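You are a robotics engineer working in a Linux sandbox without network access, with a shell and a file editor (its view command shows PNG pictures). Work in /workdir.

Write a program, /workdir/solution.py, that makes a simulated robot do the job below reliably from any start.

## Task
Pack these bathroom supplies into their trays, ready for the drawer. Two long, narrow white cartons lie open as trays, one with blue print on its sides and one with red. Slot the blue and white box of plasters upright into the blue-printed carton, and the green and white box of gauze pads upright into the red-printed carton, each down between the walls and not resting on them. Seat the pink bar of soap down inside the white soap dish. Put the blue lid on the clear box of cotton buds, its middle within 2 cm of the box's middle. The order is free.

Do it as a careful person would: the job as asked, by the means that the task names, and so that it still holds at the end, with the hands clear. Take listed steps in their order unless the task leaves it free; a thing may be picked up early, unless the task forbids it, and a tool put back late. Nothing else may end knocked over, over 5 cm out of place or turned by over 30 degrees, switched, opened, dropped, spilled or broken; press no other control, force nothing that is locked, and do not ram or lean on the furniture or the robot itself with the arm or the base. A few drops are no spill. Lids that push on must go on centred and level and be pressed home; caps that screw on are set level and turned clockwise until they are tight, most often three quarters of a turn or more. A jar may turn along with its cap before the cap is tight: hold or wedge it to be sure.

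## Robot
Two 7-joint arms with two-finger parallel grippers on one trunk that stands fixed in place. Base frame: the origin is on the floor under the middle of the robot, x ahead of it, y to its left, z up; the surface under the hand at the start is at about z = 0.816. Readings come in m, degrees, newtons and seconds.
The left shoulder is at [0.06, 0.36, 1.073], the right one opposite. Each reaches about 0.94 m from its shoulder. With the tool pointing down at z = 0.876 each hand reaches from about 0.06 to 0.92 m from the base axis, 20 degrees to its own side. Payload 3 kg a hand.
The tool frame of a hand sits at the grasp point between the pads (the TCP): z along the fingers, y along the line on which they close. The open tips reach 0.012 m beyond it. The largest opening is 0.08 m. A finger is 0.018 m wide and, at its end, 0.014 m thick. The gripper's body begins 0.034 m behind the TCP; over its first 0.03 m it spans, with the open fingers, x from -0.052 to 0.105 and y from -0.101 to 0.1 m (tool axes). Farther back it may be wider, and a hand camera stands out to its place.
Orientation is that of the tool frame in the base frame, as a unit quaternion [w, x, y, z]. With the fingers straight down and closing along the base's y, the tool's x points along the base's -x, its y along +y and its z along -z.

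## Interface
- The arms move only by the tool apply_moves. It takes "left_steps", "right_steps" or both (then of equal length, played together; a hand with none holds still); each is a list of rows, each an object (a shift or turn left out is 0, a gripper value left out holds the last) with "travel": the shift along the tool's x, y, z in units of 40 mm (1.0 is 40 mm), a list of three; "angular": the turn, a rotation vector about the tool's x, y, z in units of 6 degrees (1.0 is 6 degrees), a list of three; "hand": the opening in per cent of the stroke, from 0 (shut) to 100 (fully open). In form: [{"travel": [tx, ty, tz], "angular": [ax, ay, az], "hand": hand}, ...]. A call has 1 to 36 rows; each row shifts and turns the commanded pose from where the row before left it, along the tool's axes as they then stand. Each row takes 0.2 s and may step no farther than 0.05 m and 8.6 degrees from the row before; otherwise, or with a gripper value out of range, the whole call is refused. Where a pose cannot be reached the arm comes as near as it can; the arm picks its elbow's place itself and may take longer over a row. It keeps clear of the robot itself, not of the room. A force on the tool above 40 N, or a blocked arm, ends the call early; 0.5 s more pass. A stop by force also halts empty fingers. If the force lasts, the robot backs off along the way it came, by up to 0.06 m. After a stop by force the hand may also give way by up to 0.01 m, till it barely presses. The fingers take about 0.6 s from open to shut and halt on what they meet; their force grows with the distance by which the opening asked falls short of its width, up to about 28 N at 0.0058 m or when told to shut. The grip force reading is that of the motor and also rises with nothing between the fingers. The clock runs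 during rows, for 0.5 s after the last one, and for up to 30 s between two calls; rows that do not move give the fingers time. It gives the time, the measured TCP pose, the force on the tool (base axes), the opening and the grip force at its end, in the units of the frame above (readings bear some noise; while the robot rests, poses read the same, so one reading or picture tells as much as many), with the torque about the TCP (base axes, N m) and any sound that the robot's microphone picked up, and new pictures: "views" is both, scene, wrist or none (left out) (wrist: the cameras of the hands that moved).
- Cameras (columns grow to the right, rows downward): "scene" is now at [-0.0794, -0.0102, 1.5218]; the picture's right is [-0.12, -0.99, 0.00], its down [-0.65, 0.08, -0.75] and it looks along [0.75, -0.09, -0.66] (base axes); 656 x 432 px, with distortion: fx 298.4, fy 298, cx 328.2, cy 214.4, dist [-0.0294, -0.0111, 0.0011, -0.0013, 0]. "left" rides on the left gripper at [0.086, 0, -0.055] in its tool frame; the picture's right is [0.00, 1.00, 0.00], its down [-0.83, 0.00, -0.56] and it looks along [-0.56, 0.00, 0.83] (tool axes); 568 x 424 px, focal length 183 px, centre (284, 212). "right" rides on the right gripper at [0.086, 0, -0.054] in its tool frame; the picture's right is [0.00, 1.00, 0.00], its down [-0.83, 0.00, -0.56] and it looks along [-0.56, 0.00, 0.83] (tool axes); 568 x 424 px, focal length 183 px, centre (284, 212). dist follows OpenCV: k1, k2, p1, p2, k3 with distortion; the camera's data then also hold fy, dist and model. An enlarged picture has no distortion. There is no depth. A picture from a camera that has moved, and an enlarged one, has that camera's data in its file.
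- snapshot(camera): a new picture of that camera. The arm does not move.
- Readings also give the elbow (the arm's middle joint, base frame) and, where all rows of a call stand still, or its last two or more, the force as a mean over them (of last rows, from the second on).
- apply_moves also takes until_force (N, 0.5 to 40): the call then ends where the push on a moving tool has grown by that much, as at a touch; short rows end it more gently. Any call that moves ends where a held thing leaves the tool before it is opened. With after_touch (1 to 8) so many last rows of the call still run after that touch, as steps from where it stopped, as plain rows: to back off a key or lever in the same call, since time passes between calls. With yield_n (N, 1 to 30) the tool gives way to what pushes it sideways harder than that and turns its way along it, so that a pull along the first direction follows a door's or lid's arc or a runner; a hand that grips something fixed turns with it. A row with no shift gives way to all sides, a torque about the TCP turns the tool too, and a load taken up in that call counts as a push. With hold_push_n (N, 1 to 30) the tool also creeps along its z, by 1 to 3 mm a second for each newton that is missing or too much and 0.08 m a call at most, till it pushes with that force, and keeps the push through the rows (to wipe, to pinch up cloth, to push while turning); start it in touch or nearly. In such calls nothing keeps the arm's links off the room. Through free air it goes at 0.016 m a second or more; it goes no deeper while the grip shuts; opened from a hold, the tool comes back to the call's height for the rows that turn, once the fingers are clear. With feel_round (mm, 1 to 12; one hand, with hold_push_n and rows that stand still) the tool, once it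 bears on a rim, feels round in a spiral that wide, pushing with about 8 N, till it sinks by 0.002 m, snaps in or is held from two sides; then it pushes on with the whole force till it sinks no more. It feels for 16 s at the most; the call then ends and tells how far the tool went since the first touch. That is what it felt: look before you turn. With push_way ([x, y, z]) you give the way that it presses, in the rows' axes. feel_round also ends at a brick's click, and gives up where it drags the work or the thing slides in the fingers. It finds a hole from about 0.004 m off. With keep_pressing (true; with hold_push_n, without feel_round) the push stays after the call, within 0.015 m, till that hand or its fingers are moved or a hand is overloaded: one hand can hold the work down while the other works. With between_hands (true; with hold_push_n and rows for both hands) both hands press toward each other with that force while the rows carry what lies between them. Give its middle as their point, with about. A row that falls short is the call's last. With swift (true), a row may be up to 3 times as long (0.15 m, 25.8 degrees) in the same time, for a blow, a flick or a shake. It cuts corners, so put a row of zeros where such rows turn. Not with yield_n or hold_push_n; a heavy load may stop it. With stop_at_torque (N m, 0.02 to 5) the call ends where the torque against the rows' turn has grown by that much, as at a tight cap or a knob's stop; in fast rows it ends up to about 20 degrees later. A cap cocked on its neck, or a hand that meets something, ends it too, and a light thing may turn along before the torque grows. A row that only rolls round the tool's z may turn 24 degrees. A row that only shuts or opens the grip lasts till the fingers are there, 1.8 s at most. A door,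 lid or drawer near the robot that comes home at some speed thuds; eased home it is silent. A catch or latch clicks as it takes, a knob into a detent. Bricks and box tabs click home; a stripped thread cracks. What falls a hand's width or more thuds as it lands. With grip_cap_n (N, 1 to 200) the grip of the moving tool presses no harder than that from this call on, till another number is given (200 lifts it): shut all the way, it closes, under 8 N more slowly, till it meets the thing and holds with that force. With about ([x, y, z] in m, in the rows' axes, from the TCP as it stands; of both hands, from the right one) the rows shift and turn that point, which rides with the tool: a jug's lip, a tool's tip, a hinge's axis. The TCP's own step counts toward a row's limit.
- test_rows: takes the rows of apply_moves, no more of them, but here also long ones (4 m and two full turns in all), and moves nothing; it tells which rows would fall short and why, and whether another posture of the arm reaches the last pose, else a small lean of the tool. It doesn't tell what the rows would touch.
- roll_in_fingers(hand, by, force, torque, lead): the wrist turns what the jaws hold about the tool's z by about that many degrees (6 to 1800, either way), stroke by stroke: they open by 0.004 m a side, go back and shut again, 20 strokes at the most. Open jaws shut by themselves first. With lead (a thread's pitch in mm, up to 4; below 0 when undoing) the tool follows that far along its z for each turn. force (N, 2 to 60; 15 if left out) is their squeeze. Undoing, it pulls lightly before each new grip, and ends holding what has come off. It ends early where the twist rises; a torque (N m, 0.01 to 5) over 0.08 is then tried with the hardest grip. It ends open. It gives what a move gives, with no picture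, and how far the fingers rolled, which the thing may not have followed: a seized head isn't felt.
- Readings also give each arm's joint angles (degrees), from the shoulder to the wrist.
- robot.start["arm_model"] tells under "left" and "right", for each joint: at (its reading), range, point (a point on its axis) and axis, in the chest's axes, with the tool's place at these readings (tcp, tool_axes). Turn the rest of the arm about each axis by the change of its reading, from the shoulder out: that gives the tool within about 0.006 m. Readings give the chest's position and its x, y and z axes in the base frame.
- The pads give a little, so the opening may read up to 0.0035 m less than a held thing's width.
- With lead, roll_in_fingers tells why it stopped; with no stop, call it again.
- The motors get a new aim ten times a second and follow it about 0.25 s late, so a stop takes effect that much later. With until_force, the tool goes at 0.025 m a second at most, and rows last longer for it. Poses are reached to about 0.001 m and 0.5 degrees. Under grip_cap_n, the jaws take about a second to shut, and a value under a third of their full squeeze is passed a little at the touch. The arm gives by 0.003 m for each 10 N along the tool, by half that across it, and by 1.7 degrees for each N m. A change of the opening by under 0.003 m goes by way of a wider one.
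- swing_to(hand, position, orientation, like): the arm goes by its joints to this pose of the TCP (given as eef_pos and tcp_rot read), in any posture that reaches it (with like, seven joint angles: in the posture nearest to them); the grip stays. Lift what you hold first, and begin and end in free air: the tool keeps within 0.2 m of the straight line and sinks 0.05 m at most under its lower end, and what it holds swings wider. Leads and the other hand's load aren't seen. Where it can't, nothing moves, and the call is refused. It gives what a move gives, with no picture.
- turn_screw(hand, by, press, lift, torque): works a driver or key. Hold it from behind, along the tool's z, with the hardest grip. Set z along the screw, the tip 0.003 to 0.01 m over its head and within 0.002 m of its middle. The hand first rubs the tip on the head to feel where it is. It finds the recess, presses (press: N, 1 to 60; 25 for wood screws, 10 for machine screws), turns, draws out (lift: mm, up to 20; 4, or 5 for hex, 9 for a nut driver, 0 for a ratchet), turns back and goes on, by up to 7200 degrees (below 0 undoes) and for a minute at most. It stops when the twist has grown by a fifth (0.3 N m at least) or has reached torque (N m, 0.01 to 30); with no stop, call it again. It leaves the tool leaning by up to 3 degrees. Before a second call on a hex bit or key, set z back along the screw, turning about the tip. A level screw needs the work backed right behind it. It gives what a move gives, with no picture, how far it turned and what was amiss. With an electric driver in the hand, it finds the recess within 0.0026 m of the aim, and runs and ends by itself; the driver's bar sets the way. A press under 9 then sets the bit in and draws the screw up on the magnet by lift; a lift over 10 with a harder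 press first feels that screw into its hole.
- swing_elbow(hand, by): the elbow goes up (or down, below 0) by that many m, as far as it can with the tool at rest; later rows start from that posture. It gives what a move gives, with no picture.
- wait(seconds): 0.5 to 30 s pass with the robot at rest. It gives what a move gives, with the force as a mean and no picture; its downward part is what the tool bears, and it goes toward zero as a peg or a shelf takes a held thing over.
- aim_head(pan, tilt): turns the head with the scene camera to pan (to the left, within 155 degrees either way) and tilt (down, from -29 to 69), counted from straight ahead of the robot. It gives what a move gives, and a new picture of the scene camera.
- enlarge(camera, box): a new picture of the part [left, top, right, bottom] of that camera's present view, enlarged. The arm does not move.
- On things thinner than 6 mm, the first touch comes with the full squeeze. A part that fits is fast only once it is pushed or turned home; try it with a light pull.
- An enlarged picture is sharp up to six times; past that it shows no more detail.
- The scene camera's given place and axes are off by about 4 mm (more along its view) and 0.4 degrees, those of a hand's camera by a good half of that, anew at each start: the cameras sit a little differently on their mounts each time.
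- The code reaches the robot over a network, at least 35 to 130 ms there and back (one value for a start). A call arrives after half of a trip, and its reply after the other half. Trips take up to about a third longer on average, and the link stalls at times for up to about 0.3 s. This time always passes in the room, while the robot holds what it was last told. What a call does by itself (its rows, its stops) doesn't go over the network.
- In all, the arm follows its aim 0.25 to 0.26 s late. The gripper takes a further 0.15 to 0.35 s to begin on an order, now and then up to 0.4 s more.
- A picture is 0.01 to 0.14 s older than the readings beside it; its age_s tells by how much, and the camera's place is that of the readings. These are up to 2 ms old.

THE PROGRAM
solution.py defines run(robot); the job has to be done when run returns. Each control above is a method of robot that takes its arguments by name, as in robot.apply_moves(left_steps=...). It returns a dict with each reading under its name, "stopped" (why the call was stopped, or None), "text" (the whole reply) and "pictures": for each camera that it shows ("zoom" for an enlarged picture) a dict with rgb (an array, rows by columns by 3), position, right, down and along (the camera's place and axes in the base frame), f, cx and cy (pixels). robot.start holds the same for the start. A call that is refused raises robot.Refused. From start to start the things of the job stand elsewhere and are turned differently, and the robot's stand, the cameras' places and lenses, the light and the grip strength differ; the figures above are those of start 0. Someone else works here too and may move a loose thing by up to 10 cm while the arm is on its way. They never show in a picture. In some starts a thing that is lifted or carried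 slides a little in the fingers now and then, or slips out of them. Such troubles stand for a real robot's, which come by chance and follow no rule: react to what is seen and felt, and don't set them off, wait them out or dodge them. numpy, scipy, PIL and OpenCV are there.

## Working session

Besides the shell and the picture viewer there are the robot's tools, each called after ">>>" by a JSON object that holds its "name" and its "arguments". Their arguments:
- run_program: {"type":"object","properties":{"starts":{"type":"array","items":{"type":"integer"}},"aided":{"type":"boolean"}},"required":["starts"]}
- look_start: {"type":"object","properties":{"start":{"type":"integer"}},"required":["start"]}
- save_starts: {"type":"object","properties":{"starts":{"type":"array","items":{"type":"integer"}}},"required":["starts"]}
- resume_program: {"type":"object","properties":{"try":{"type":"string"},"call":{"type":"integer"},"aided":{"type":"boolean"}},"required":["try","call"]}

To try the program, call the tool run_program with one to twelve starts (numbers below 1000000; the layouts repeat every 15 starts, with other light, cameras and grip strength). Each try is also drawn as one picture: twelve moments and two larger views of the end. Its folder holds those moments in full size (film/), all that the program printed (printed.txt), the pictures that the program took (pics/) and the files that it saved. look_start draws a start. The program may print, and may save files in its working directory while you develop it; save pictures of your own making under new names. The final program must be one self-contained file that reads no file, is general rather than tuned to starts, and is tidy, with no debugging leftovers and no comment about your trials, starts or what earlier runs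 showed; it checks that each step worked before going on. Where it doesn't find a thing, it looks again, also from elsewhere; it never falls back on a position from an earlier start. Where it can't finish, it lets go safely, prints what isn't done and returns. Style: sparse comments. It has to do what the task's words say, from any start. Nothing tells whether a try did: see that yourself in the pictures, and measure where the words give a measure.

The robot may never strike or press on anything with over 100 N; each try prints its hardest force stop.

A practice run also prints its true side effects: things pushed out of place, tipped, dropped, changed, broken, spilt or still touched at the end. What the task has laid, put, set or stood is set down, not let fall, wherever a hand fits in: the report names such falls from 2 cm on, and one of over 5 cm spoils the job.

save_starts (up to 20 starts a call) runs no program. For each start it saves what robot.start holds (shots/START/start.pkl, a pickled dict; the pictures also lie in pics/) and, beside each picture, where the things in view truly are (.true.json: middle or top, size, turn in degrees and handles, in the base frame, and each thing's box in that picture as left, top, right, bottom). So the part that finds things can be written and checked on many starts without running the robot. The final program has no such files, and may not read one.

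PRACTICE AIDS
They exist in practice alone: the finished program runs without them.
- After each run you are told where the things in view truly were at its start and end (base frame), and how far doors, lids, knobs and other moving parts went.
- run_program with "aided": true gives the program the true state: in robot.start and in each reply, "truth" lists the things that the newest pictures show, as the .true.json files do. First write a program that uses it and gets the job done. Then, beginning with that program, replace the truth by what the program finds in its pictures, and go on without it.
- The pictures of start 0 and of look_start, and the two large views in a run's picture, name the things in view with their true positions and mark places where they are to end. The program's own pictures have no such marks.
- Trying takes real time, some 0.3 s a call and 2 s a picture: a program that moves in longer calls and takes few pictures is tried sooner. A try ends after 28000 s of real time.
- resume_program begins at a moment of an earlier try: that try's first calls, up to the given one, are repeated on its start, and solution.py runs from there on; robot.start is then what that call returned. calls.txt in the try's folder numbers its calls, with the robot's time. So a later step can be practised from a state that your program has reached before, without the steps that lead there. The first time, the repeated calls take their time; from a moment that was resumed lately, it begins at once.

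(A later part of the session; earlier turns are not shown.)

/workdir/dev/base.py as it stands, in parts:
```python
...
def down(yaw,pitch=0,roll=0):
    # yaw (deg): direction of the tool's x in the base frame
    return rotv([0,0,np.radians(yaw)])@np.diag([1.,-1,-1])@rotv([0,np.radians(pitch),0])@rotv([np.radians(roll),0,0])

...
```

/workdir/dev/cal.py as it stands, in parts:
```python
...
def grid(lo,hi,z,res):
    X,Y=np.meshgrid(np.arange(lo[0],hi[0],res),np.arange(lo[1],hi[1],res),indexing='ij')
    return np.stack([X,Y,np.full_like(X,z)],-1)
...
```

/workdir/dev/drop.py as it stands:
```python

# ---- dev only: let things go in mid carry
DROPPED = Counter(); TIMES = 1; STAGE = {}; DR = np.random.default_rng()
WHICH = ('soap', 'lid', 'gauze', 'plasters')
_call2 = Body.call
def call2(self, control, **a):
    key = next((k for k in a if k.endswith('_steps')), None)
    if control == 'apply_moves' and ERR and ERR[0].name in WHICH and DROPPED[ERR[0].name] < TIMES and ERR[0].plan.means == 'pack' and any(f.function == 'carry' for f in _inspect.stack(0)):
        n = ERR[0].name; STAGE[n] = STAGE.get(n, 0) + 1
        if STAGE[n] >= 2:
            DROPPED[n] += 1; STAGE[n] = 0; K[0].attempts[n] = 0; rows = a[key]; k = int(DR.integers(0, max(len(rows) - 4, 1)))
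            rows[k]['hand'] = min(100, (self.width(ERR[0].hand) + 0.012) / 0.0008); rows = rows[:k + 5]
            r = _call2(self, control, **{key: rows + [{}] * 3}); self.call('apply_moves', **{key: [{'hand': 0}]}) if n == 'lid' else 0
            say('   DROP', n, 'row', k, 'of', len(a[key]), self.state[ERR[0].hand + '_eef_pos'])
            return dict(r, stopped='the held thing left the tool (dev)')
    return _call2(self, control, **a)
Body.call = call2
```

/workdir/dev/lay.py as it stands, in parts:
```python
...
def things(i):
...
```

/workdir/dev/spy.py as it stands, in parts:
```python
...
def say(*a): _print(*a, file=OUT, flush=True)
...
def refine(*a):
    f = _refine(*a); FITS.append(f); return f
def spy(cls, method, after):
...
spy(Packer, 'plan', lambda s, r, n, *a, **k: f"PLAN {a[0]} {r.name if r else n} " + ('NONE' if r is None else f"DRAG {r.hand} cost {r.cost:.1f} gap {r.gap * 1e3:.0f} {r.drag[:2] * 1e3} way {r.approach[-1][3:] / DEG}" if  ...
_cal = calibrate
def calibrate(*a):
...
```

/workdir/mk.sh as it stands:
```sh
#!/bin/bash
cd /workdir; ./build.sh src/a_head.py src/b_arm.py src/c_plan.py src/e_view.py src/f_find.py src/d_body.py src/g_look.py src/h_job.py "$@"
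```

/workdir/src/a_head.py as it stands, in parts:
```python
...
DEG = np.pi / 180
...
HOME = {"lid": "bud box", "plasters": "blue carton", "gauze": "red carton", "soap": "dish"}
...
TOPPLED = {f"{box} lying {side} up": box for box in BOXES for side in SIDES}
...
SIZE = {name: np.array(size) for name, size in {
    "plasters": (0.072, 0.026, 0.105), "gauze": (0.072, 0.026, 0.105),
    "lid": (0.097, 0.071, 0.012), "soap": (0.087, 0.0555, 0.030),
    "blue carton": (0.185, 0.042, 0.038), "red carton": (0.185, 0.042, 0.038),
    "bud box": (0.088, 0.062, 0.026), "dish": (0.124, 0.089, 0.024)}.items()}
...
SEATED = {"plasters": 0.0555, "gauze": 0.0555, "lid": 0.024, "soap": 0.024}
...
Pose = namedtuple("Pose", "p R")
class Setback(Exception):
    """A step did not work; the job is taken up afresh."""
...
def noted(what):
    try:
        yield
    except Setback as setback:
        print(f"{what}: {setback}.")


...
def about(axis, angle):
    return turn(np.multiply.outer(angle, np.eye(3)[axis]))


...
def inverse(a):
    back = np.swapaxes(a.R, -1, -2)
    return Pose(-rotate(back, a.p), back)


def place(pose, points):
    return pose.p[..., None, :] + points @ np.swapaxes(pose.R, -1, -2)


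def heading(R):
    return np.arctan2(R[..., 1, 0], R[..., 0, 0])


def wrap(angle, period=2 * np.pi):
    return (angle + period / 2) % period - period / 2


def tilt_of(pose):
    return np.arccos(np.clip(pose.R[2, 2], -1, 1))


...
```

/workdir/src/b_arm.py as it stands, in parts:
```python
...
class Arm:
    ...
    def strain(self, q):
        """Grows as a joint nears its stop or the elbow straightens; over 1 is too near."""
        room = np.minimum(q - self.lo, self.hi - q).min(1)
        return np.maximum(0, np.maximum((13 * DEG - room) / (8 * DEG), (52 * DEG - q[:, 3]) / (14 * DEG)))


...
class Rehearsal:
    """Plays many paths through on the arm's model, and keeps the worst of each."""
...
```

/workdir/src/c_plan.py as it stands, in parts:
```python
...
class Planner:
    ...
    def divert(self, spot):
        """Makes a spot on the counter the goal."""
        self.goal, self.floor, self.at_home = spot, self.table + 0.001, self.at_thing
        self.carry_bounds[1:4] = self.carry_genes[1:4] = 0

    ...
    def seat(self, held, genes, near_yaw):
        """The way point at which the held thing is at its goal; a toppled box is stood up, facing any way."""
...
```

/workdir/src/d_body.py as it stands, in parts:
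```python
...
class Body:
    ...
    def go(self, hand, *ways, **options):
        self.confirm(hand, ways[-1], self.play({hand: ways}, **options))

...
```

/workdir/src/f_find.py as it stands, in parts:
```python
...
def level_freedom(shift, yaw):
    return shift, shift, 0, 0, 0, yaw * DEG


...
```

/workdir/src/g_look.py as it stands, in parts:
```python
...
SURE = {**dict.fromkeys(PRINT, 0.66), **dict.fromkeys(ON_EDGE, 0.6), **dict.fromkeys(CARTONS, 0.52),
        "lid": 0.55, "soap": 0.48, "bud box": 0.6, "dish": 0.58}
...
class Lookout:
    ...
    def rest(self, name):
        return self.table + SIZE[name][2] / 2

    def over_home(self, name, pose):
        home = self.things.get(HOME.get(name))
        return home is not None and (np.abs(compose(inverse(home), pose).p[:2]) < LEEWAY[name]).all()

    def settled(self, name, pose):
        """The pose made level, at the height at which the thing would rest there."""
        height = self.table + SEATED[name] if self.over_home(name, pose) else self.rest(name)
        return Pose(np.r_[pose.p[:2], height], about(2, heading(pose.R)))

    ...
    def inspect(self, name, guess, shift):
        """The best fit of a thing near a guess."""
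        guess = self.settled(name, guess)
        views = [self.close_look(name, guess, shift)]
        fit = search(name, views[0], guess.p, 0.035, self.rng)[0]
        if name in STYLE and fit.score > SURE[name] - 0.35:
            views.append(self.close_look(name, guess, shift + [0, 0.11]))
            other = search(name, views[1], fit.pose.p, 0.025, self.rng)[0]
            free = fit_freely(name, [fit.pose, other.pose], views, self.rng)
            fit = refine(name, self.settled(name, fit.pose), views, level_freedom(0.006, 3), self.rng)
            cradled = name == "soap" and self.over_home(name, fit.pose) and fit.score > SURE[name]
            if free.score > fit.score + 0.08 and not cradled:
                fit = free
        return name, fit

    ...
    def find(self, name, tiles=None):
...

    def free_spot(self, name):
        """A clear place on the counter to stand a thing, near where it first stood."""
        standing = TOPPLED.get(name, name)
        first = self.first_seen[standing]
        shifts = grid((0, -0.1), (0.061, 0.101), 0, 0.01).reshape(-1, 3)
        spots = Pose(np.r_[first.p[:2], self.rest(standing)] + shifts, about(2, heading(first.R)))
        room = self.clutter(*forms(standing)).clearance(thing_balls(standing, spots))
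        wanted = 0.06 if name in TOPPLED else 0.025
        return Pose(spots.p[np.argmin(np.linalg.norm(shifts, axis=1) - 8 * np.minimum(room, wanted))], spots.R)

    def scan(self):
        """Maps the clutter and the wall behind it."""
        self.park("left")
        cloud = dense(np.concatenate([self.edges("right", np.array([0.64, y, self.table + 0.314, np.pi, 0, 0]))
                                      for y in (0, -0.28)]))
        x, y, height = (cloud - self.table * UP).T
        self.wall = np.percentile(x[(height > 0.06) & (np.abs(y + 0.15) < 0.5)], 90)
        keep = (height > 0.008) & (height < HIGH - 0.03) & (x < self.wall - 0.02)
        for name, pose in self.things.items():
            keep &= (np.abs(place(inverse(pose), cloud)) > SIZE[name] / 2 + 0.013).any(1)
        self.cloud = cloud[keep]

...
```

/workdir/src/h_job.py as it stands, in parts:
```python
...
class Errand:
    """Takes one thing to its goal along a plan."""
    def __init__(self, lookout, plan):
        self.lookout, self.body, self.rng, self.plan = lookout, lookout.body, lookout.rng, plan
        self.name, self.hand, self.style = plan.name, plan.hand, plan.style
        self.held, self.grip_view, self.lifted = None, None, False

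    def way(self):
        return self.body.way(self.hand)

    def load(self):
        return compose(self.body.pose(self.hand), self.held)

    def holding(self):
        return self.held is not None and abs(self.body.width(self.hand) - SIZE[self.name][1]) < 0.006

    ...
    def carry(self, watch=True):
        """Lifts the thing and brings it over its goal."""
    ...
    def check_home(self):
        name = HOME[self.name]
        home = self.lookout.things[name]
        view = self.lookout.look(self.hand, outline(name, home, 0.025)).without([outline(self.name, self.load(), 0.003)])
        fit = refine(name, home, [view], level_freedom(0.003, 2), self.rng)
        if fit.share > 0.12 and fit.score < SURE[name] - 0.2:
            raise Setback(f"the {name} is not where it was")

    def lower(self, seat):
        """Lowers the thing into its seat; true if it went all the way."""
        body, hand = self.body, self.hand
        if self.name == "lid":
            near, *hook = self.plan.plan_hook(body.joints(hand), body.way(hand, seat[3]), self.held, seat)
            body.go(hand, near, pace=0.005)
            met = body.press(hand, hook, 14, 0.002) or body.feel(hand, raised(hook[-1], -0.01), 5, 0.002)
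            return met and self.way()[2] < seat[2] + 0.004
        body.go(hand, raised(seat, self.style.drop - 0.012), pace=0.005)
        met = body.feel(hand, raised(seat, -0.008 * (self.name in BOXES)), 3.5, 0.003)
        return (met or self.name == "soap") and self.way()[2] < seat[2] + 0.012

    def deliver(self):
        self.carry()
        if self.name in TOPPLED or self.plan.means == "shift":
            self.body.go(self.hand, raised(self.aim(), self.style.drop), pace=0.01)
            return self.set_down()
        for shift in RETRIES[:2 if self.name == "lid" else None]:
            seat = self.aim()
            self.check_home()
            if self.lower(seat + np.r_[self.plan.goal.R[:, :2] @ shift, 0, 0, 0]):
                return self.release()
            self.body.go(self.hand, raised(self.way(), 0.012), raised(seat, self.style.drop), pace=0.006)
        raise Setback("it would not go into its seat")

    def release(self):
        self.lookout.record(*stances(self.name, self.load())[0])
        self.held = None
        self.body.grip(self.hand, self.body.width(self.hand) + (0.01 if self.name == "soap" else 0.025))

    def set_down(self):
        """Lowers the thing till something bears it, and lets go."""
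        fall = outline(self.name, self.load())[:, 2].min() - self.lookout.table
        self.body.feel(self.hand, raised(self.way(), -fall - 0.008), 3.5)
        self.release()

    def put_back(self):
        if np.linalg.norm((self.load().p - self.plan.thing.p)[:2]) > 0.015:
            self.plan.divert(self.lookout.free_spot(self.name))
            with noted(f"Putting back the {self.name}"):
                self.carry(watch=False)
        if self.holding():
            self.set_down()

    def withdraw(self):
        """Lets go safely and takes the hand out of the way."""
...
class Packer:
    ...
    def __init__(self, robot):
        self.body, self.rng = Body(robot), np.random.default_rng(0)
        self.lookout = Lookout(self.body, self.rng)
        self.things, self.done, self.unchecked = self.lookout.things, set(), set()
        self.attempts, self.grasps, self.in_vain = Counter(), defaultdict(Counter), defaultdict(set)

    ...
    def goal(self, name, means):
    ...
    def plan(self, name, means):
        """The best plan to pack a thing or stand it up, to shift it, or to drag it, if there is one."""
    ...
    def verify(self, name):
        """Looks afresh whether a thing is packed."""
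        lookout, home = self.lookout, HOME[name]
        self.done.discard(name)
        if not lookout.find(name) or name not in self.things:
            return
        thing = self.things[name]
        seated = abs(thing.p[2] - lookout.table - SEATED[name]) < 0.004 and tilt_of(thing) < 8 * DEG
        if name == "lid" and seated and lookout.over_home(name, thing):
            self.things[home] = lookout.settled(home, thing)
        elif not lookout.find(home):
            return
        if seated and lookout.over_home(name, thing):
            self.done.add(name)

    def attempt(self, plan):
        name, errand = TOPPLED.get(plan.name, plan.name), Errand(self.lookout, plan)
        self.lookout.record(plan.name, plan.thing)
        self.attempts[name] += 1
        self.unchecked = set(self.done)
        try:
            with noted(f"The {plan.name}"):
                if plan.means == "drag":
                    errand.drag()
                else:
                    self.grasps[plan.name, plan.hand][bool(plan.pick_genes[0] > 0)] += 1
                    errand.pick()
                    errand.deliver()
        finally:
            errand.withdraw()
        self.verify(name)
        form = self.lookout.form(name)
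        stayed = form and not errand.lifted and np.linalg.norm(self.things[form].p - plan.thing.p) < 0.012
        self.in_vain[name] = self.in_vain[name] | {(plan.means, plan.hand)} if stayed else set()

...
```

View /workdir/view/a.png

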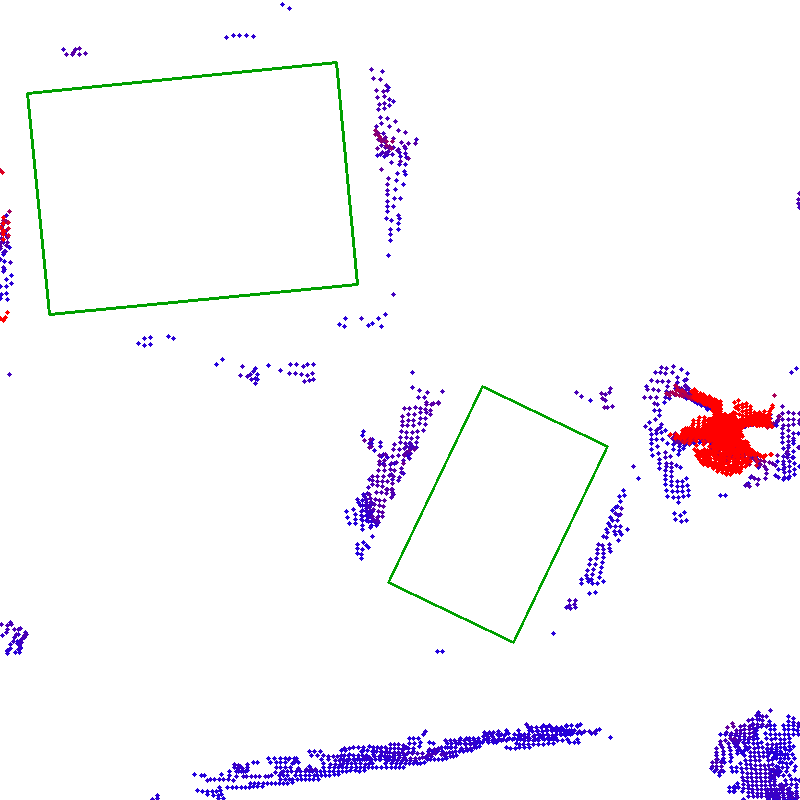

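```bash
cd /workdir && python3 - <<'E'
def sub(f,a,b,n=1):
    s=open(f).read(); assert s.count(a)>=1,(f,a); open(f,'w').write(s.replace(a,b) if n==0 else s.replace(a,b,n))
# phantom points
sub('src/g_look.py','''            keep &= (np.abs(place(inverse(pose), cloud)) > SIZE[name] / 2 + 0.013).any(1)
''','''            outside = np.abs(place(inverse(pose), cloud)) - SIZE[name] / 2
            # Shadows and half-hidden ground give false points at a thing's foot.
            keep &= (outside > 0.013).any(1) & (outside > [0.03, 0.03, 0.002]).any(1)
''')
# level refit also from the free fit
sub('src/g_look.py','''            fit = refine(name, self.settled(name, fit.pose), views, level_freedom(0.006, 3), self.rng)
''','''            fit = max((refine(name, self.settled(name, pose), views, level_freedom(0.009, 4), self.rng)
                       for pose in (fit.pose, free.pose)), key=merit)
''')
# free spot near a given point
sub('src/g_look.py','''    def free_spot(self, name):
        """A clear place on the counter to stand a thing, near where it first stood."""
        standing = TOPPLED.get(name, name)
        first = self.first_seen[standing]
        shifts = grid((0, -0.1), (0.061, 0.101), 0, 0.01).reshape(-1, 3)
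        spots = Pose(np.r_[first.p[:2], self.rest(standing)] + shifts, about(2, heading(first.R)))
''','''    def free_spot(self, name, near=None):
        """A clear place on the counter to stand a thing, near a given pose or where it first stood."""
        standing = TOPPLED.get(name, name)
        first = near or self.first_seen[standing]
        shifts = grid((0, -0.15), (0.061, 0.151), 0, 0.01).reshape(-1, 3)
        spots = Pose(np.r_[first.p[:2], self.rest(standing)] + shifts, about(2, heading(first.R)))
''')
sub('src/h_job.py','''        if np.linalg.norm((self.load().p - self.plan.thing.p)[:2]) > 0.015:
            self.plan.divert(self.lookout.free_spot(self.name))
            with noted(f"Putting back the {self.name}"):
                self.carry(watch=False)
        if self.holding():
''','''        for near in (None, self.plan.goal):
            if self.holding() and np.linalg.norm((self.load().p - self.plan.thing.p)[:2]) > 0.015:
                self.plan.divert(self.lookout.free_spot(self.name, near))
                with noted(f"Putting back the {self.name}"):
                    self.carry(watch=False)
                    break
        if self.holding():
''')
sub('src/h_job.py','fit.score < SURE[name] - 0.2:','fit.score < SURE[name] - 0.3:')
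sub('src/h_job.py','return met and self.way()[2] < seat[2] + 0.004','return met and self.way()[2] < seat[2] + 0.0028')
sub('src/h_job.py','self.held, self.grip_view, self.lifted = None, None, False','self.held, self.grip_view, self.lifted, self.seated = None, None, False, False')
sub('src/h_job.py','''            if self.lower(seat + np.r_[self.plan.goal.R[:, :2] @ shift, 0, 0, 0]):
                return self.release()
''','''            self.seated = self.lower(seat + np.r_[self.plan.goal.R[:, :2] @ shift, 0, 0, 0])
            if self.seated:
                return self.release()
''')
sub('src/h_job.py','''        self.things, self.done, self.unchecked = self.lookout.things, set(), set()
''','''        self.things, self.done, self.unchecked, self.felt_seated = self.lookout.things, set(), set(), {}
''')
sub('src/h_job.py','''        lookout, home = self.lookout, HOME[name]
        self.done.discard(name)
        if not lookout.find(name) or name not in self.things:
            return
        thing = self.things[name]
        seated = abs(thing.p[2] - lookout.table - SEATED[name]) < 0.004 and tilt_of(thing) < 8 * DEG
        if name == "lid" and seated and lookout.over_home(name, thing):
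            self.things[home] = lookout.settled(home, thing)
        elif not lookout.find(home):
            return
        if seated and lookout.over_home(name, thing):
            self.done.add(name)
''','''        lookout, home = self.lookout, HOME[name]
        self.done.discard(name)
        if not lookout.find(name) or name not in self.things:
            return
        thing = self.things[name]
        hidden = name == "lid" and home in self.things and np.linalg.norm(thing.p - self.things[home].p) < 0.04
        if not hidden and not lookout.find(home):
            return
        seated = abs(thing.p[2] - lookout.table - SEATED[name]) < 0.004 and tilt_of(thing) < 8 * DEG
        aligned = abs(wrap(heading(thing.R) - heading(self.things[home].R), np.pi)) < 25 * DEG
        # Only touch tells whether the lid is right down.
        if seated and aligned and lookout.over_home(name, thing) and (name != "lid" or self.felt_seated.get(name)):
            self.done.add(name)
            if hidden:
                self.things[home] = lookout.settled(home, thing)
''')
sub('src/h_job.py','''        finally:
            errand.withdraw()
''','''        finally:
            self.felt_seated[name] = errand.seated
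            errand.withdraw()
''')
s=open('dev/spy.py').read()
s=s.replace("_cal = calibrate","""_sound = Rehearsal.sound
def sound(s):
    ok = _sound(s)
    if not ok: say('     unsound', s.arm.hand, 'gap %.1f grip %.1f strain %.2f miss %.2f toll %.2f' % (s.gap[0] * 1e3, s.grip_gap[0] * 1e3, s.strain[0], s.miss[0] * 1e3, s.toll[0]))
    return ok
Rehearsal.sound = sound
_cal = calibrate""")
open('dev/spy.py','w').write(s)
E
cat > dev/lidrim.py <<'E'

# ---- dev only: the first time, let the lid go on the rim / fail the look at the box
_ch = Errand.check_home; _n = Counter()
def check_home(self):
    _n[self.name] += 1
    if self.name == 'lid' and _n['lid'] == 1:
        self.body.go(self.hand, self.way() + np.r_[DR.uniform(-0.012, 0.012, 2), 0, DR.uniform(-0.2, 0.2), 0, 0]); self.set_down(); raise Setback('dev: left on the rim')
    if _n[self.name] == (2 if self.name == 'lid' else 1): raise Setback('dev: home not seen')
    _ch(self)
Errand.check_home = check_home
DR = np.random.default_rng()
E
./mk.sh dev/spy.py dev/lidrim.py
```

```text
1806 solution.py
```

>>> {"name": "run_program", "arguments": {"starts": [23,25,19,29], "aided": true}}

```text
start 23: the program ran to its end; ended at 716 s after 348 calls; force stops 0; side effects: none; picture: runs/038_start23/film.png
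truly, at the start (base frame, m): box of plasters middle [0.407, 0.23, 0.868], turned -79.0 degrees; toothpaste box top [0.475, 0.087, 0.819], turned 95.0 degrees; box of gauze pads middle [0.373, 0.109, 0.868], turned -44.0 degrees; toothpaste box top [0.455, -0.211, 0.819], turned -75.0 degrees; bar of soap middle [0.714, -0.139, 0.831], turned -25.0 degrees; soap dish top [0.844, -0.018, 0.826], turned -84.0 degrees; cotton bud box lid middle [0.398, -0.42, 0.822], turned -90.0 degrees; cotton bud box middle [0.36, -0.08, 0.829], turned -90.0 degrees; toothbrush button middle [0.735, -0.23, 0.906], slid to -0.0 (shut 0.0, open 0.002); electric toothbrush middle [0.75, -0.23, 0.923], turned -90.0 degrees; comb middle [0.59, -0.1, 0.818], turned -83.0 degrees; hairbrush middle [0.596, -0.36, 0.836], turned -96.0 degrees; toothbrush middle [0.58, 0.15, 0.824], turned -95.0 degrees; toothpaste box middle [0.455, -0.211, 0.835], turned -75.0 degrees; toothpaste box middle [0.475, 0.087, 0.835], turned 95.0 degrees; toothbrush middle [0.65, 0.16, 0.824], turned -86.0 degrees
truly, at the end (base frame, m): box of plasters middle [0.474, 0.085, 0.871], turned -86.0 degrees; toothpaste box top [0.475, 0.087, 0.819], turned 95.0 degrees; box of gauze pads middle [0.454, -0.209, 0.871], turned -75.0 degrees; toothpaste box top [0.455, -0.211, 0.819], turned -75.0 degrees; bar of soap middle [0.842, -0.023, 0.84], turned -83.0 degrees; soap dish top [0.844, -0.018, 0.826], turned -84.0 degrees; cotton bud box lid middle [0.364, -0.085, 0.84], turned -91.0 degrees; cotton bud box middle [0.364, -0.085, 0.829], turned -91.0 degrees
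truly, parts that move: toothbrush button slides from 0 (shut) to 2 (open) mm: -0 at the start, -0 to -0 on the way, -0 at the end; hair dryer switch slides from 0 (shut) to 16 (open) mm: 0 at the start, 0 to 0 on the way, 0 at the end; top supply drawer slides from 0 (shut) to 400 (open) mm: 0 at the start, 0 to 0 on the way, 0 at the end
The soap: dev: home not seen.
The lid: dev: left on the rim.
The lid: dev: home not seen.
The gauze: dev: home not seen.
The plasters: dev: home not seen.
soap -> dish: done
lid -> bud box: done
gauze -> red carton: done
plasters -> blue carton: done

start 25: the program ran to its end; ended at 752 s after 361 calls; force stops 0; side effects: none; picture: runs/038_start25/film.png
truly, at the start (base frame, m): box of plasters middle [0.324, 0.204, 0.868], turned 94.0 degrees; toothpaste box top [0.42, 0.03, 0.819], turned -90.0 degrees; box of gauze pads middle [0.309, 0.064, 0.868], turned 119.0 degrees; toothpaste box top [0.42, -0.25, 0.819], turned -90.0 degrees; bar of soap middle [0.646, -0.146, 0.831], turned -7.0 degrees; soap dish top [0.775, -0.265, 0.826], turned 87.0 degrees; cotton bud box lid middle [0.318, -0.535, 0.822], turned -90.0 degrees; cotton bud box middle [0.31, -0.13, 0.829], turned -90.0 degrees; toothbrush middle [0.53, 0.1, 0.824], turned -95.0 degrees; toothbrush middle [0.6, 0.11, 0.824], turned -86.0 degrees; tumbler middle [0.73, 0.18, 0.862], turned -90.0 degrees; toothpaste box middle [0.42, 0.03, 0.835], turned -90.0 degrees; hairbrush middle [0.546, -0.41, 0.836], turned -96.0 degrees; electric toothbrush middle [0.7, -0.28, 0.923], turned -90.0 degrees; toothpaste box middle [0.42, -0.25, 0.835], turned -90.0 degrees; toothbrush pot middle [0.77, 0.05, 0.866], turned -90.0 degrees
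truly, at the end (base frame, m): box of plasters middle [0.421, 0.029, 0.871], turned 90.0 degrees; toothpaste box top [0.42, 0.03, 0.819], turned -90.0 degrees; box of gauze pads middle [0.42, -0.244, 0.871], turned 90.0 degrees; toothpaste box top [0.42, -0.25, 0.819], turned -90.0 degrees; bar of soap middle [0.772, -0.268, 0.84], turned -91.0 degrees; soap dish top [0.77, -0.264, 0.826], turned 89.0 degrees; cotton bud box lid middle [0.315, -0.127, 0.84], turned -89.0 degrees; cotton bud box middle [0.313, -0.127, 0.829], turned -89.0 degrees; hairbrush middle [0.546, -0.41, 0.836], turned -96.0 degrees; small plastic bowl middle [0.575, -0.765, 0.852], turned -90.0 degrees
truly, parts that move: hair dryer switch slides from 0 (shut) to 16 (open) mm: 0 at the start, 0 to 0 on the way, 0 at the end; top supply drawer slides from 0 (shut) to 400 (open) mm: 0 at the start, 0 to 0 on the way, 0 at the end; toothbrush button slides from 0 (shut) to 2 (open) mm: -0 at the start, -0 to -0 on the way, -0 at the end
The soap: dev: home not seen.
The lid: dev: left on the rim.
The lid: dev: home not seen.
Putting back the lid: there is no clear way to carry it.
The gauze: dev: home not seen.
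The plasters: dev: home not seen.
soap -> dish: done
lid -> bud box: done
gauze -> red carton: done
plasters -> blue carton: done

start 19: the program ran to its end; ended at 754 s after 372 calls; force stops 0; side effects: none; picture: runs/038_start19/film.png
truly, at the start (base frame, m): box of plasters middle [0.375, 0.229, 0.868], turned -18.0 degrees; toothpaste box top [0.47, 0.08, 0.819], turned -90.0 degrees; box of gauze pads middle [0.35, 0.1, 0.868], turned -90.0 degrees; toothpaste box top [0.47, -0.2, 0.819], turned -90.0 degrees; bar of soap middle [0.719, 0.085, 0.831], turned 80.0 degrees; soap dish top [0.827, -0.123, 0.826], turned 126.0 degrees; cotton bud box lid middle [0.353, -0.194, 0.822], turned -90.0 degrees; cotton bud box middle [0.377, -0.067, 0.829], turned 45.0 degrees; toothbrush middle [0.58, 0.15, 0.824], turned -95.0 degrees; toothbrush button middle [0.735, -0.23, 0.906], slid to -0.0 (shut 0.0, open 0.002); toothbrush middle [0.65, 0.16, 0.824], turned -86.0 degrees; electric toothbrush middle [0.75, -0.23, 0.923], turned -90.0 degrees; toothpaste box middle [0.47, 0.08, 0.835], turned -90.0 degrees; comb middle [0.59, -0.1, 0.818], turned -83.0 degrees; toothpaste box middle [0.47, -0.2, 0.835], turned -90.0 degrees; tumbler middle [0.78, 0.23, 0.862], turned -90.0 degrees
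truly, at the end (base frame, m): box of plasters middle [0.47, 0.08, 0.871], turned -90.0 degrees; toothpaste box top [0.47, 0.08, 0.819], turned -90.0 degrees; box of gauze pads middle [0.469, -0.199, 0.871], turned -90.0 degrees; toothpaste box top [0.47, -0.2, 0.819], turned -90.0 degrees; bar of soap middle [0.825, -0.119, 0.84], turned -53.0 degrees; soap dish top [0.827, -0.123, 0.826], turned 126.0 degrees; cotton bud box lid middle [0.376, -0.071, 0.84], turned -135.0 degrees; cotton bud box middle [0.377, -0.071, 0.829], turned 45.0 degrees
truly, parts that move: toothbrush button slides from 0 (shut) to 2 (open) mm: -0 at the start, -0 to -0 on the way, -0 at the end; hair dryer switch slides from 0 (shut) to 16 (open) mm: 0 at the start, 0 to 0 on the way, 0 at the end; top supply drawer slides from 0 (shut) to 400 (open) mm: 0 at the start, 0 to 0 on the way, 0 at the end
The soap: dev: home not seen.
The lid: dev: left on the rim.
The lid: dev: home not seen.
The gauze: dev: home not seen.
The plasters: dev: home not seen.
The plasters: the right hand did not arrive (stopped in row 10 (right hand): the held thing left the tool; the commanded pose is now the measured one).
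soap -> dish: done
lid -> bud box: done
gauze -> red carton: done
plasters -> blue carton: done

start 29: the program ran to its end; ended at 817 s after 402 calls; force stops 0; side effects: none; picture: runs/038_start29/film.png
truly, at the start (base frame, m): box of plasters middle [0.455, 0.115, 0.868], turned -68.0 degrees; toothpaste box top [0.52, -0.02, 0.819], turned -90.0 degrees; box of gauze pads middle [0.431, -0.014, 0.868], turned 28.0 degrees; toothpaste box top [0.52, -0.3, 0.819], turned -90.0 degrees; bar of soap middle [0.728, -0.229, 0.831], turned 122.0 degrees; soap dish top [0.89, -0.142, 0.826], turned -148.0 degrees; cotton bud box lid middle [0.444, -0.548, 0.822], turned -90.0 degrees; cotton bud box middle [0.425, -0.172, 0.829], turned 64.0 degrees; toothpaste box middle [0.52, -0.3, 0.835], turned -90.0 degrees; toothbrush middle [0.63, 0.05, 0.824], turned -95.0 degrees; toothbrush middle [0.7, 0.06, 0.824], turned -86.0 degrees; toothpaste box middle [0.52, -0.02, 0.835], turned -90.0 degrees; hairbrush middle [0.646, -0.46, 0.836], turned -96.0 degrees; electric toothbrush middle [0.8, -0.33, 0.923], turned -90.0 degrees; comb middle [0.64, -0.2, 0.818], turned -83.0 degrees; tumbler middle [0.83, 0.13, 0.862], turned -90.0 degrees
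truly, at the end (base frame, m): box of plasters middle [0.52, -0.02, 0.871], turned -90.0 degrees; toothpaste box top [0.52, -0.02, 0.819], turned -90.0 degrees; box of gauze pads middle [0.519, -0.298, 0.871], turned -90.0 degrees; toothpaste box top [0.52, -0.3, 0.819], turned -90.0 degrees; bar of soap middle [0.894, -0.143, 0.84], turned -149.0 degrees; soap dish top [0.89, -0.142, 0.826], turned -148.0 degrees; cotton bud box lid middle [0.426, -0.174, 0.84], turned -115.0 degrees; cotton bud box middle [0.426, -0.173, 0.829], turned 64.0 degrees
truly, parts that move: top supply drawer slides from 0 (shut) to 400 (open) mm: 0 at the start, 0 to 0 on the way, 0 at the end; toothbrush button slides from 0 (shut) to 2 (open) mm: -0 at the start, -0 to -0 on the way, -0 at the end
The soap: dev: home not seen.
The lid: the right hand did not arrive (stopped in row 13 (right hand): the held thing left the tool; the commanded pose is now the measured one).
The lid: the right hand did not arrive (stopped in row 13 (right hand): the held thing left the tool; the commanded pose is now the measured one).
The lid: dev: left on the rim.
The lid: dev: home not seen.
The gauze: dev: home not seen.
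The plasters: dev: home not seen.
soap -> dish: done
lid -> bud box: done
gauze -> red carton: done
plasters -> blue carton: done
```

```bash
cd /workdir; for d in runs/038_*; do echo == $d; grep -E "unsound|NONE|MOVED|PLAN pack soap|lower.*False" $d/out.txt | grep -vE "at (release|lower|withdraw) (soap|lid)" | cut -c1-175 | head -24; done; cp -r src src_v4; ./mk.sh dev/spy.py dev/drop.py
```

```text
== runs/038_start19
  plan #39 c72 PLAN pack soap right cost 4.9 gap 22 grasp [45.  -1.1 -3.6] [-9.3  0. ] askew 0 lean [ 43.5 -11.7] tilt [0.2 0.2] creep [0. 0.] 
  plan #48 c103 PLAN pack soap right cost 4.9 gap 24 grasp [-27.4  -0.6 -18.2] [-4.8  0. ] askew 0 lean [ 24.2 -12.8] tilt [ 2.4 -2. ] creep [0. 0.] 
== runs/038_start23
  plan #39 c72 PLAN pack soap right cost 2.3 gap 28 grasp [-9.5  0.1 -0.1] [1.3 0. ] askew 0 lean [-4.2 -8.5] tilt [14.1  0.9] creep [0. 0.] 
  plan #48 c101 PLAN pack soap right cost 2.8 gap 28 grasp [-3.9 -1.3  1.9] [1.5 0. ] askew 0 lean [0.4 4.1] tilt [-14.8  -2.3] creep [0. 0.] 
== runs/038_start25
  inspect #26 c47 lid NONE [561. 134. 861.] err [-668.6  243.4   39.4] -18.5 tilt 76/0 fit 0.46/1.00 |  0.25/1.00 0.11/1.00
  inspect #28 c52 lid NONE [ 503. -344.  821.] err [-191.3  184.6   -0.9] -4.9 tilt 0/0 fit 0.23/1.00 |  0.23/1.00 0.23/1.00
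  plan #43 c82 PLAN pack soap right cost 3.3 gap 21 grasp [28.   0.1  0.1] [9.1 0. ] askew 0 lean [ -3.3 -27.8] tilt [-3.9  2. ] creep [0. 0.] 
  plan #52 c111 PLAN pack soap right cost 4.3 gap 21 grasp [26.5  0.8 -0.5] [9.7 0. ] askew 0 lean [ -3.1 -26.4] tilt [-3.7  3. ] creep [0. 0.] 
     unsound left gap 10.5 grip -3.0 strain 1.93 miss 121.13 toll 1.16
     unsound left gap 24.8 grip 10.0 strain 2.27 miss 132.20 toll 0.79
== runs/038_start29
  plan #39 c72 PLAN pack soap right cost 3.6 gap 24 grasp [-12.7  -3.   -0.3] [-1.4  0. ] askew 0 lean [-9.3 -9.2] tilt [4.  6.3] creep [0. 0.] 
  plan #48 c101 PLAN pack soap right cost 3.6 gap 19 grasp [26.8  1.7  1.3] [-3.6  0. ] askew 0 lean [-21.6 -16. ] tilt [0.2 1. ] creep [0. 0.] 
  inspect #65 c153 lid NONE [ 441. -458.  804.] err [-22.9   5.4 -18.5] -11.8 tilt 42/0 fit 0.43/1.00 |  0.31/1.00 0.23/1.00
     unsound left gap -131.0 grip -10.0 strain 3.29 miss 627.68 toll 92.27
   MOVED gauze [0.436, -0.013, 0.876] -153.0 -> [0.427, -0.018, 0.868] -153.0 0 at release gauze 559.2
1812 solution.py
```

>>> {"name": "run_program", "arguments": {"starts": [15,22,24,26,28,21], "aided": true}}

```text
start 15: the program ran to its end; ended at 807 s after 419 calls; force stops 0; side effects: soap tipped; picture: runs/039_start15/film.png
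truly, at the start (base frame, m): box of plasters middle [0.396, 0.207, 0.868], turned 69.0 degrees; toothpaste box top [0.47, 0.08, 0.819], turned -90.0 degrees; box of gauze pads middle [0.378, 0.081, 0.868], turned -14.0 degrees; toothpaste box top [0.47, -0.2, 0.819], turned -90.0 degrees; bar of soap middle [0.676, -0.086, 0.831], turned -107.0 degrees; soap dish top [0.824, -0.117, 0.826], turned -63.0 degrees; cotton bud box lid middle [0.325, -0.273, 0.822], turned -90.0 degrees; cotton bud box middle [0.36, -0.08, 0.829], turned -90.0 degrees; toothpaste box middle [0.47, -0.2, 0.835], turned -90.0 degrees; hairbrush middle [0.596, -0.36, 0.836], turned -96.0 degrees; electric toothbrush middle [0.75, -0.23, 0.923], turned -90.0 degrees; comb middle [0.59, -0.1, 0.818], turned -83.0 degrees; tumbler middle [0.78, 0.23, 0.862], turned -90.0 degrees; toothbrush middle [0.65, 0.16, 0.824], turned -86.0 degrees; toothbrush middle [0.58, 0.15, 0.824], turned -95.0 degrees; cotton bud middle [0.383, -0.08, 0.822], turned -90.0 degrees
truly, at the end (base frame, m): box of plasters middle [0.471, 0.081, 0.871], turned -90.0 degrees; toothpaste box top [0.47, 0.08, 0.819], turned -90.0 degrees; box of gauze pads middle [0.47, -0.197, 0.871], turned -90.0 degrees; toothpaste box top [0.47, -0.2, 0.819], turned -90.0 degrees; bar of soap middle [0.821, -0.111, 0.84], turned -64.0 degrees; soap dish top [0.824, -0.117, 0.826], turned -63.0 degrees; cotton bud box lid middle [0.366, -0.076, 0.84], turned -89.0 degrees; cotton bud box middle [0.364, -0.076, 0.829], turned -89.0 degrees
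truly, parts that move: hair dryer switch slides from 0 (shut) to 16 (open) mm: 0 at the start, 0 to 0 on the way, 0 at the end; top supply drawer slides from 0 (shut) to 400 (open) mm: 0 at the start, 0 to 0 on the way, 0 at the end; toothbrush button slides from 0 (shut) to 2 (open) mm: -0 at the start, -0 to -0 on the way, -0 at the end; top toiletry drawer slides from 0 (shut) to 400 (open) mm: 0 at the start, 0 to 0 on the way, 0 at the end
The soap: the right hand did not arrive (the held thing left the tool (dev)).
The soap: it is not where it was.
The lid: the left hand did not arrive (the held thing left the tool (dev)).
The gauze: the left hand did not arrive (the held thing left the tool (dev)).
The plasters: the left hand did not arrive (the held thing left the tool (dev)).
The plasters lying back up: the left hand did not arrive (stopped in row 7 (left hand): the held thing left the tool; the commanded pose is now the measured one).
soap -> dish: done
lid -> bud box: done
gauze -> red carton: done
plasters -> blue carton: done

start 22: the program ran to its end; ended at 926 s after 465 calls; force stops 0; side effects: soap dish was pushed out of place; picture: runs/039_start22/film.png
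truly, at the start (base frame, m): box of plasters middle [0.434, 0.234, 0.868], turned 137.0 degrees; toothpaste box top [0.516, 0.091, 0.819], turned -56.0 degrees; box of gauze pads middle [0.389, 0.083, 0.868], turned 9.0 degrees; toothpaste box top [0.52, -0.2, 0.819], turned -90.0 degrees; bar of soap middle [0.725, -0.159, 0.831], turned -77.0 degrees; soap dish top [0.892, -0.126, 0.826], turned 66.0 degrees; cotton bud box lid middle [0.499, -0.397, 0.822], turned -90.0 degrees; cotton bud box middle [0.41, -0.08, 0.829], turned -90.0 degrees; toothpaste box middle [0.52, -0.2, 0.835], turned -90.0 degrees; toothpaste box middle [0.516, 0.091, 0.835], turned -56.0 degrees; toothbrush middle [0.63, 0.15, 0.824], turned -95.0 degrees; cotton bud middle [0.433, -0.08, 0.822], turned -90.0 degrees; cotton bud middle [0.421, -0.082, 0.822], turned -90.0 degrees; cotton bud middle [0.427, -0.079, 0.822], turned -90.0 degrees; cotton bud middle [0.414, -0.08, 0.822], turned -90.0 degrees; cotton bud middle [0.401, -0.082, 0.822], turned -90.0 degrees
truly, at the end (base frame, m): box of plasters middle [0.515, 0.091, 0.871], turned -57.0 degrees; toothpaste box top [0.516, 0.091, 0.819], turned -56.0 degrees; box of gauze pads middle [0.517, -0.196, 0.871], turned -90.0 degrees; toothpaste box top [0.52, -0.2, 0.819], turned -90.0 degrees; bar of soap middle [0.639, -0.172, 0.844], turned 101.0 degrees; soap dish top [0.639, -0.176, 0.829], turned -81.0 degrees; cotton bud box lid middle [0.413, -0.076, 0.84], turned -90.0 degrees; cotton bud box middle [0.413, -0.077, 0.829], turned -90.0 degrees
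truly, parts that move: toothbrush button slides from 0 (shut) to 2 (open) mm: -0 at the start, -0 to -0 on the way, -0 at the end; top supply drawer slides from 0 (shut) to 400 (open) mm: 0 at the start, 0 to 0 on the way, 0 at the end; hair dryer switch slides from 0 (shut) to 16 (open) mm: 0 at the start, 0 to 0 on the way, 0 at the end; top toiletry drawer slides from 0 (shut) to 400 (open) mm: 0 at the start, 0 to 0 on the way, 0 at the end
The soap: the right hand did not arrive (the held thing left the tool (dev)).
The lid: the right hand did not arrive (the held thing left the tool (dev)).
The soap: the dish is not where it was.
The soap: a finger met something on the way down.
The soap: a finger met something on the way down.
The gauze: the left hand did not arrive (the held thing left the tool (dev)).
The plasters: the left hand did not arrive (the held thing left the tool (dev)).
soap -> dish: done
lid -> bud box: done
gauze -> red carton: done
plasters -> blue carton: done

start 24: the program ran to its end; ended at 678 s after 364 calls; force stops 0; side effects: none; picture: runs/039_start24/film.png
truly, at the start (base frame, m): box of plasters middle [0.391, 0.255, 0.868], turned 157.0 degrees; toothpaste box top [0.47, 0.13, 0.819], turned -90.0 degrees; box of gauze pads middle [0.372, 0.157, 0.868], turned -113.0 degrees; toothpaste box top [0.47, -0.15, 0.819], turned -90.0 degrees; bar of soap middle [0.702, 0.022, 0.831], turned -171.0 degrees; soap dish top [0.86, -0.099, 0.826], turned 0.0 degrees; cotton bud box lid middle [0.316, -0.232, 0.822], turned -90.0 degrees; cotton bud box middle [0.351, -0.04, 0.829], turned -88.0 degrees; toothbrush middle [0.58, 0.2, 0.824], turned -95.0 degrees; toothbrush middle [0.65, 0.21, 0.824],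 turned -86.0 degrees; tumbler middle [0.78, 0.28, 0.862], turned -90.0 degrees; toothpaste box middle [0.47, -0.15, 0.835], turned -90.0 degrees; comb middle [0.59, -0.05, 0.818], turned -83.0 degrees; cotton bud middle [0.374, -0.039, 0.822], turned -88.0 degrees; cotton bud middle [0.368, -0.038, 0.822], turned -88.0 degrees; cotton bud middle [0.362, -0.041, 0.822], turned -88.0 degrees
truly, at the end (base frame, m): box of plasters middle [0.471, 0.131, 0.871], turned 90.0 degrees; toothpaste box top [0.47, 0.13, 0.819], turned -90.0 degrees; box of gauze pads middle [0.469, -0.15, 0.871], turned -90.0 degrees; toothpaste box top [0.47, -0.15, 0.819], turned -90.0 degrees; bar of soap middle [0.853, -0.1, 0.84], turned -179.0 degrees; soap dish top [0.86, -0.099, 0.826], turned 0.0 degrees; cotton bud box lid middle [0.355, -0.033, 0.84], turned -88.0 degrees; cotton bud box middle [0.354, -0.034, 0.829], turned -88.0 degrees; small plastic bowl middle [0.625, -0.665, 0.852], turned -90.0 degrees
truly, parts that move: hair dryer switch slides from 0 (shut) to 16 (open) mm: 0 at the start, 0 to 0 on the way, 0 at the end; top supply drawer slides from 0 (shut) to 400 (open) mm: 0 at the start, 0 to 0 on the way, 0 at the end; toothbrush button slides from 0 (shut) to 2 (open) mm: -0 at the start, -0 to -0 on the way, -0 at the end
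The soap: the right hand did not arrive (the held thing left the tool (dev)).
The lid: the left hand did not arrive (the held thing left the tool (dev)).
The gauze: the right hand did not arrive (the held thing left the tool (dev)).
The plasters: the right hand did not arrive (the held thing left the tool (dev)).
soap -> dish: done
lid -> bud box: done
gauze -> red carton: done
plasters -> blue carton: done

start 26: the program ran to its end; ended at 802 s after 393 calls; force stops 0; side effects: none; picture: runs/039_start26/film.png
truly, at the start (base frame, m): box of plasters middle [0.398, 0.185, 0.868], turned -130.0 degrees; toothpaste box top [0.47, 0.03, 0.819], turned -90.0 degrees; box of gauze pads middle [0.374, 0.064, 0.868], turned 151.0 degrees; toothpaste box top [0.47, -0.25, 0.819], turned -90.0 degrees; bar of soap middle [0.689, -0.179, 0.831], turned -64.0 degrees; soap dish top [0.851, -0.144, 0.826], turned 69.0 degrees; cotton bud box lid middle [0.326, -0.347, 0.822], turned -90.0 degrees; cotton bud box middle [0.38, -0.116, 0.829], turned -126.0 degrees; toothbrush button middle [0.735, -0.28, 0.906], slid to -0.0 (shut 0.0, open 0.002); electric toothbrush middle [0.75, -0.28, 0.923], turned -90.0 degrees; toothpaste box middle [0.47, -0.25, 0.835], turned -90.0 degrees; toothbrush middle [0.58, 0.1, 0.824], turned -95.0 degrees; comb middle [0.59, -0.15, 0.818], turned -83.0 degrees; toothbrush middle [0.65, 0.11, 0.824], turned -86.0 degrees; tumbler middle [0.78, 0.18, 0.862], turned -90.0 degrees; hairbrush middle [0.596, -0.41, 0.836], turned -96.0 degrees
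truly, at the end (base frame, m): box of plasters middle [0.47, 0.033, 0.871], turned 90.0 degrees; toothpaste box top [0.47, 0.03, 0.819], turned -90.0 degrees; box of gauze pads middle [0.471, -0.246, 0.871], turned -90.0 degrees; toothpaste box top [0.47, -0.25, 0.819], turned -90.0 degrees; bar of soap middle [0.849, -0.146, 0.84], turned 72.0 degrees; soap dish top [0.851, -0.144, 0.826], turned 69.0 degrees; cotton bud box lid middle [0.386, -0.116, 0.84], turned 54.0 degrees; cotton bud box middle [0.385, -0.115, 0.829], turned -126.0 degrees
truly, parts that move: toothbrush button slides from 0 (shut) to 2 (open) mm: -0 at the start, -0 to -0 on the way, -0 at the end; hair dryer switch slides from 0 (shut) to 16 (open) mm: 0 at the start, 0 to 0 on the way, 0 at the end; top supply drawer slides from 0 (shut) to 400 (open) mm: 0 at the start, 0 to 0 on the way, 0 at the end; top toiletry drawer slides from 0 (shut) to 400 (open) mm: 0 at the start, 0 to 0 on the way, 0 at the end
The soap: the right hand did not arrive (the held thing left the tool (dev)).
The lid: the left hand did not arrive (the held thing left the tool (dev)).
The gauze: it has shifted in the fingers.
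Putting back the gauze: the right hand did not arrive (the held thing left the tool (dev)).
The plasters: the left hand did not arrive (the held thing left the tool (dev)).
soap -> dish: done
lid -> bud box: done
gauze -> red carton: done
plasters -> blue carton: done

start 28: the program ran to its end; ended at 699 s after 363 calls; force stops 0; side effects: none; picture: runs/039_start28/film.png
truly, at the start (base frame, m): box of plasters middle [0.392, 0.146, 0.868], turned 100.0 degrees; toothpaste box top [0.467, -0.038, 0.819], turned 51.0 degrees; box of gauze pads middle [0.35, 0.0, 0.868], turned -90.0 degrees; toothpaste box top [0.456, -0.284, 0.819], turned 107.0 degrees; bar of soap middle [0.672, -0.279, 0.831], turned -78.0 degrees; soap dish top [0.842, -0.195, 0.826], turned -37.0 degrees; cotton bud box lid middle [0.36, -0.568, 0.822], turned -90.0 degrees; cotton bud box middle [0.36, -0.18, 0.829], turned -90.0 degrees; hairbrush middle [0.596, -0.46, 0.836], turned -96.0 degrees; toothbrush button middle [0.735, -0.33, 0.906], slid to -0.0 (shut 0.0, open 0.002); toothpaste box middle [0.456, -0.284, 0.835], turned 107.0 degrees; toothpaste box middle [0.467, -0.038, 0.835], turned 51.0 degrees; electric toothbrush middle [0.75, -0.33, 0.923], turned -90.0 degrees; toothbrush middle [0.58, 0.05, 0.824], turned -95.0 degrees; comb middle [0.59, -0.2, 0.818], turned -83.0 degrees; cotton bud middle [0.377, -0.179, 0.822], turned -90.0 degrees
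truly, at the end (base frame, m): box of plasters middle [0.451, -0.055, 0.871], turned 51.0 degrees; toothpaste box top [0.467, -0.038, 0.819], turned 51.0 degrees; box of gauze pads middle [0.457, -0.282, 0.871], turned -73.0 degrees; toothpaste box top [0.456, -0.284, 0.819], turned 107.0 degrees; bar of soap middle [0.83, -0.194, 0.84], turned -38.0 degrees; cotton bud box lid middle [0.358, -0.182, 0.84], turned -90.0 degrees; cotton bud box middle [0.359, -0.182, 0.829], turned -90.0 degrees; hairbrush middle [0.596, -0.46, 0.836], turned -96.0 degrees
truly, parts that move: toothbrush button slides from 0 (shut) to 2 (open) mm: -0 at the start, -0 to -0 on the way, -0 at the end; hair dryer switch slides from 0 (shut) to 16 (open) mm: 0 at the start, 0 to 0 on the way, 0 at the end; top supply drawer slides from 0 (shut) to 400 (open) mm: 0 at the start, 0 to 0 on the way, 0 at the end; second supply drawer slides from 0 (shut) to 400 (open) mm: 0 at the start, 0 to 0 on the way, 0 at the end
The soap: the right hand did not arrive (the held thing left the tool (dev)).
The lid: it is not where it was.
The lid: the right hand did not arrive (the held thing left the tool (dev)).
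The gauze: the right hand did not arrive (the held thing left the tool (dev)).
The plasters: the left hand did not arrive (stopped in row 9 (left hand): the held thing left the tool; the commanded pose is now the measured one).
The plasters: the right hand did not arrive (the held thing left the tool (dev)).
soap -> dish: done
lid -> bud box: done
gauze -> red carton: done
plasters -> blue carton: done

start 21: the program ran to its end; ended at 820 s after 404 calls; force stops 0; side effects: none; picture: runs/039_start21/film.png
truly, at the start (base frame, m): box of plasters middle [0.393, 0.258, 0.868], turned -170.0 degrees; toothpaste box top [0.457, 0.131, 0.819], turned -78.0 degrees; box of gauze pads middle [0.35, 0.15, 0.868], turned -90.0 degrees; toothpaste box top [0.47, -0.15, 0.819], turned -90.0 degrees; bar of soap middle [0.708, 0.015, 0.831], turned 9.0 degrees; soap dish top [0.866, -0.1, 0.826], turned 97.0 degrees; cotton bud box lid middle [0.318, -0.231, 0.822], turned -90.0 degrees; cotton bud box middle [0.369, -0.046, 0.829], turned 68.0 degrees; toothbrush button middle [0.735, -0.18, 0.906], slid to -0.0 (shut 0.0, open 0.002); electric toothbrush middle [0.75, -0.18, 0.923], turned -90.0 degrees; hairbrush middle [0.596, -0.31, 0.836], turned -96.0 degrees; toothpaste box middle [0.47, -0.15, 0.835], turned -90.0 degrees; comb middle [0.59, -0.05, 0.818], turned -83.0 degrees; toothbrush charger middle [0.85, -0.28, 0.833], turned -90.0 degrees; toothbrush middle [0.58, 0.2, 0.824], turned -95.0 degrees; toothpaste box middle [0.457, 0.131, 0.835], turned -78.0 degrees
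truly, at the end (base frame, m): box of plasters middle [0.455, 0.137, 0.871], turned -78.0 degrees; toothpaste box top [0.457, 0.131, 0.819], turned -78.0 degrees; box of gauze pads middle [0.47, -0.149, 0.871], turned -90.0 degrees; toothpaste box top [0.47, -0.15, 0.819], turned -90.0 degrees; bar of soap middle [0.868, -0.088, 0.84], turned -81.0 degrees; soap dish top [0.866, -0.1, 0.826], turned 98.0 degrees; cotton bud box lid middle [0.37, -0.049, 0.84], turned -112.0 degrees; cotton bud box middle [0.371, -0.048, 0.829], turned 69.0 degrees; small plastic bowl middle [0.625, -0.665, 0.852], turned -90.0 degrees
truly, parts that move: toothbrush button slides from 0 (shut) to 2 (open) mm: -0 at the start, -0 to -0 on the way, -0 at the end; hair dryer switch slides from 0 (shut) to 16 (open) mm: 0 at the start, 0 to 0 on the way, 0 at the end; top supply drawer slides from 0 (shut) to 400 (open) mm: 0 at the start, 0 to 0 on the way, 0 at the end
The soap: the right hand did not arrive (the held thing left the tool (dev)).
The lid: the left hand did not arrive (the held thing left the tool (dev)).
The gauze: the right hand did not arrive (the held thing left the tool (dev)).
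The gauze lying back up: there is no clear way to carry it.
The gauze lying front up: there is no clear way to carry it.
The gauze lying back up: there is no clear way to carry it.
The gauze lying back up: a finger met something on the way down.
The plasters: the right hand did not arrive (the held thing left the tool (dev)).
soap -> dish: done
lid -> bud box: done
gauze -> red carton: done
plasters -> blue carton: done
```

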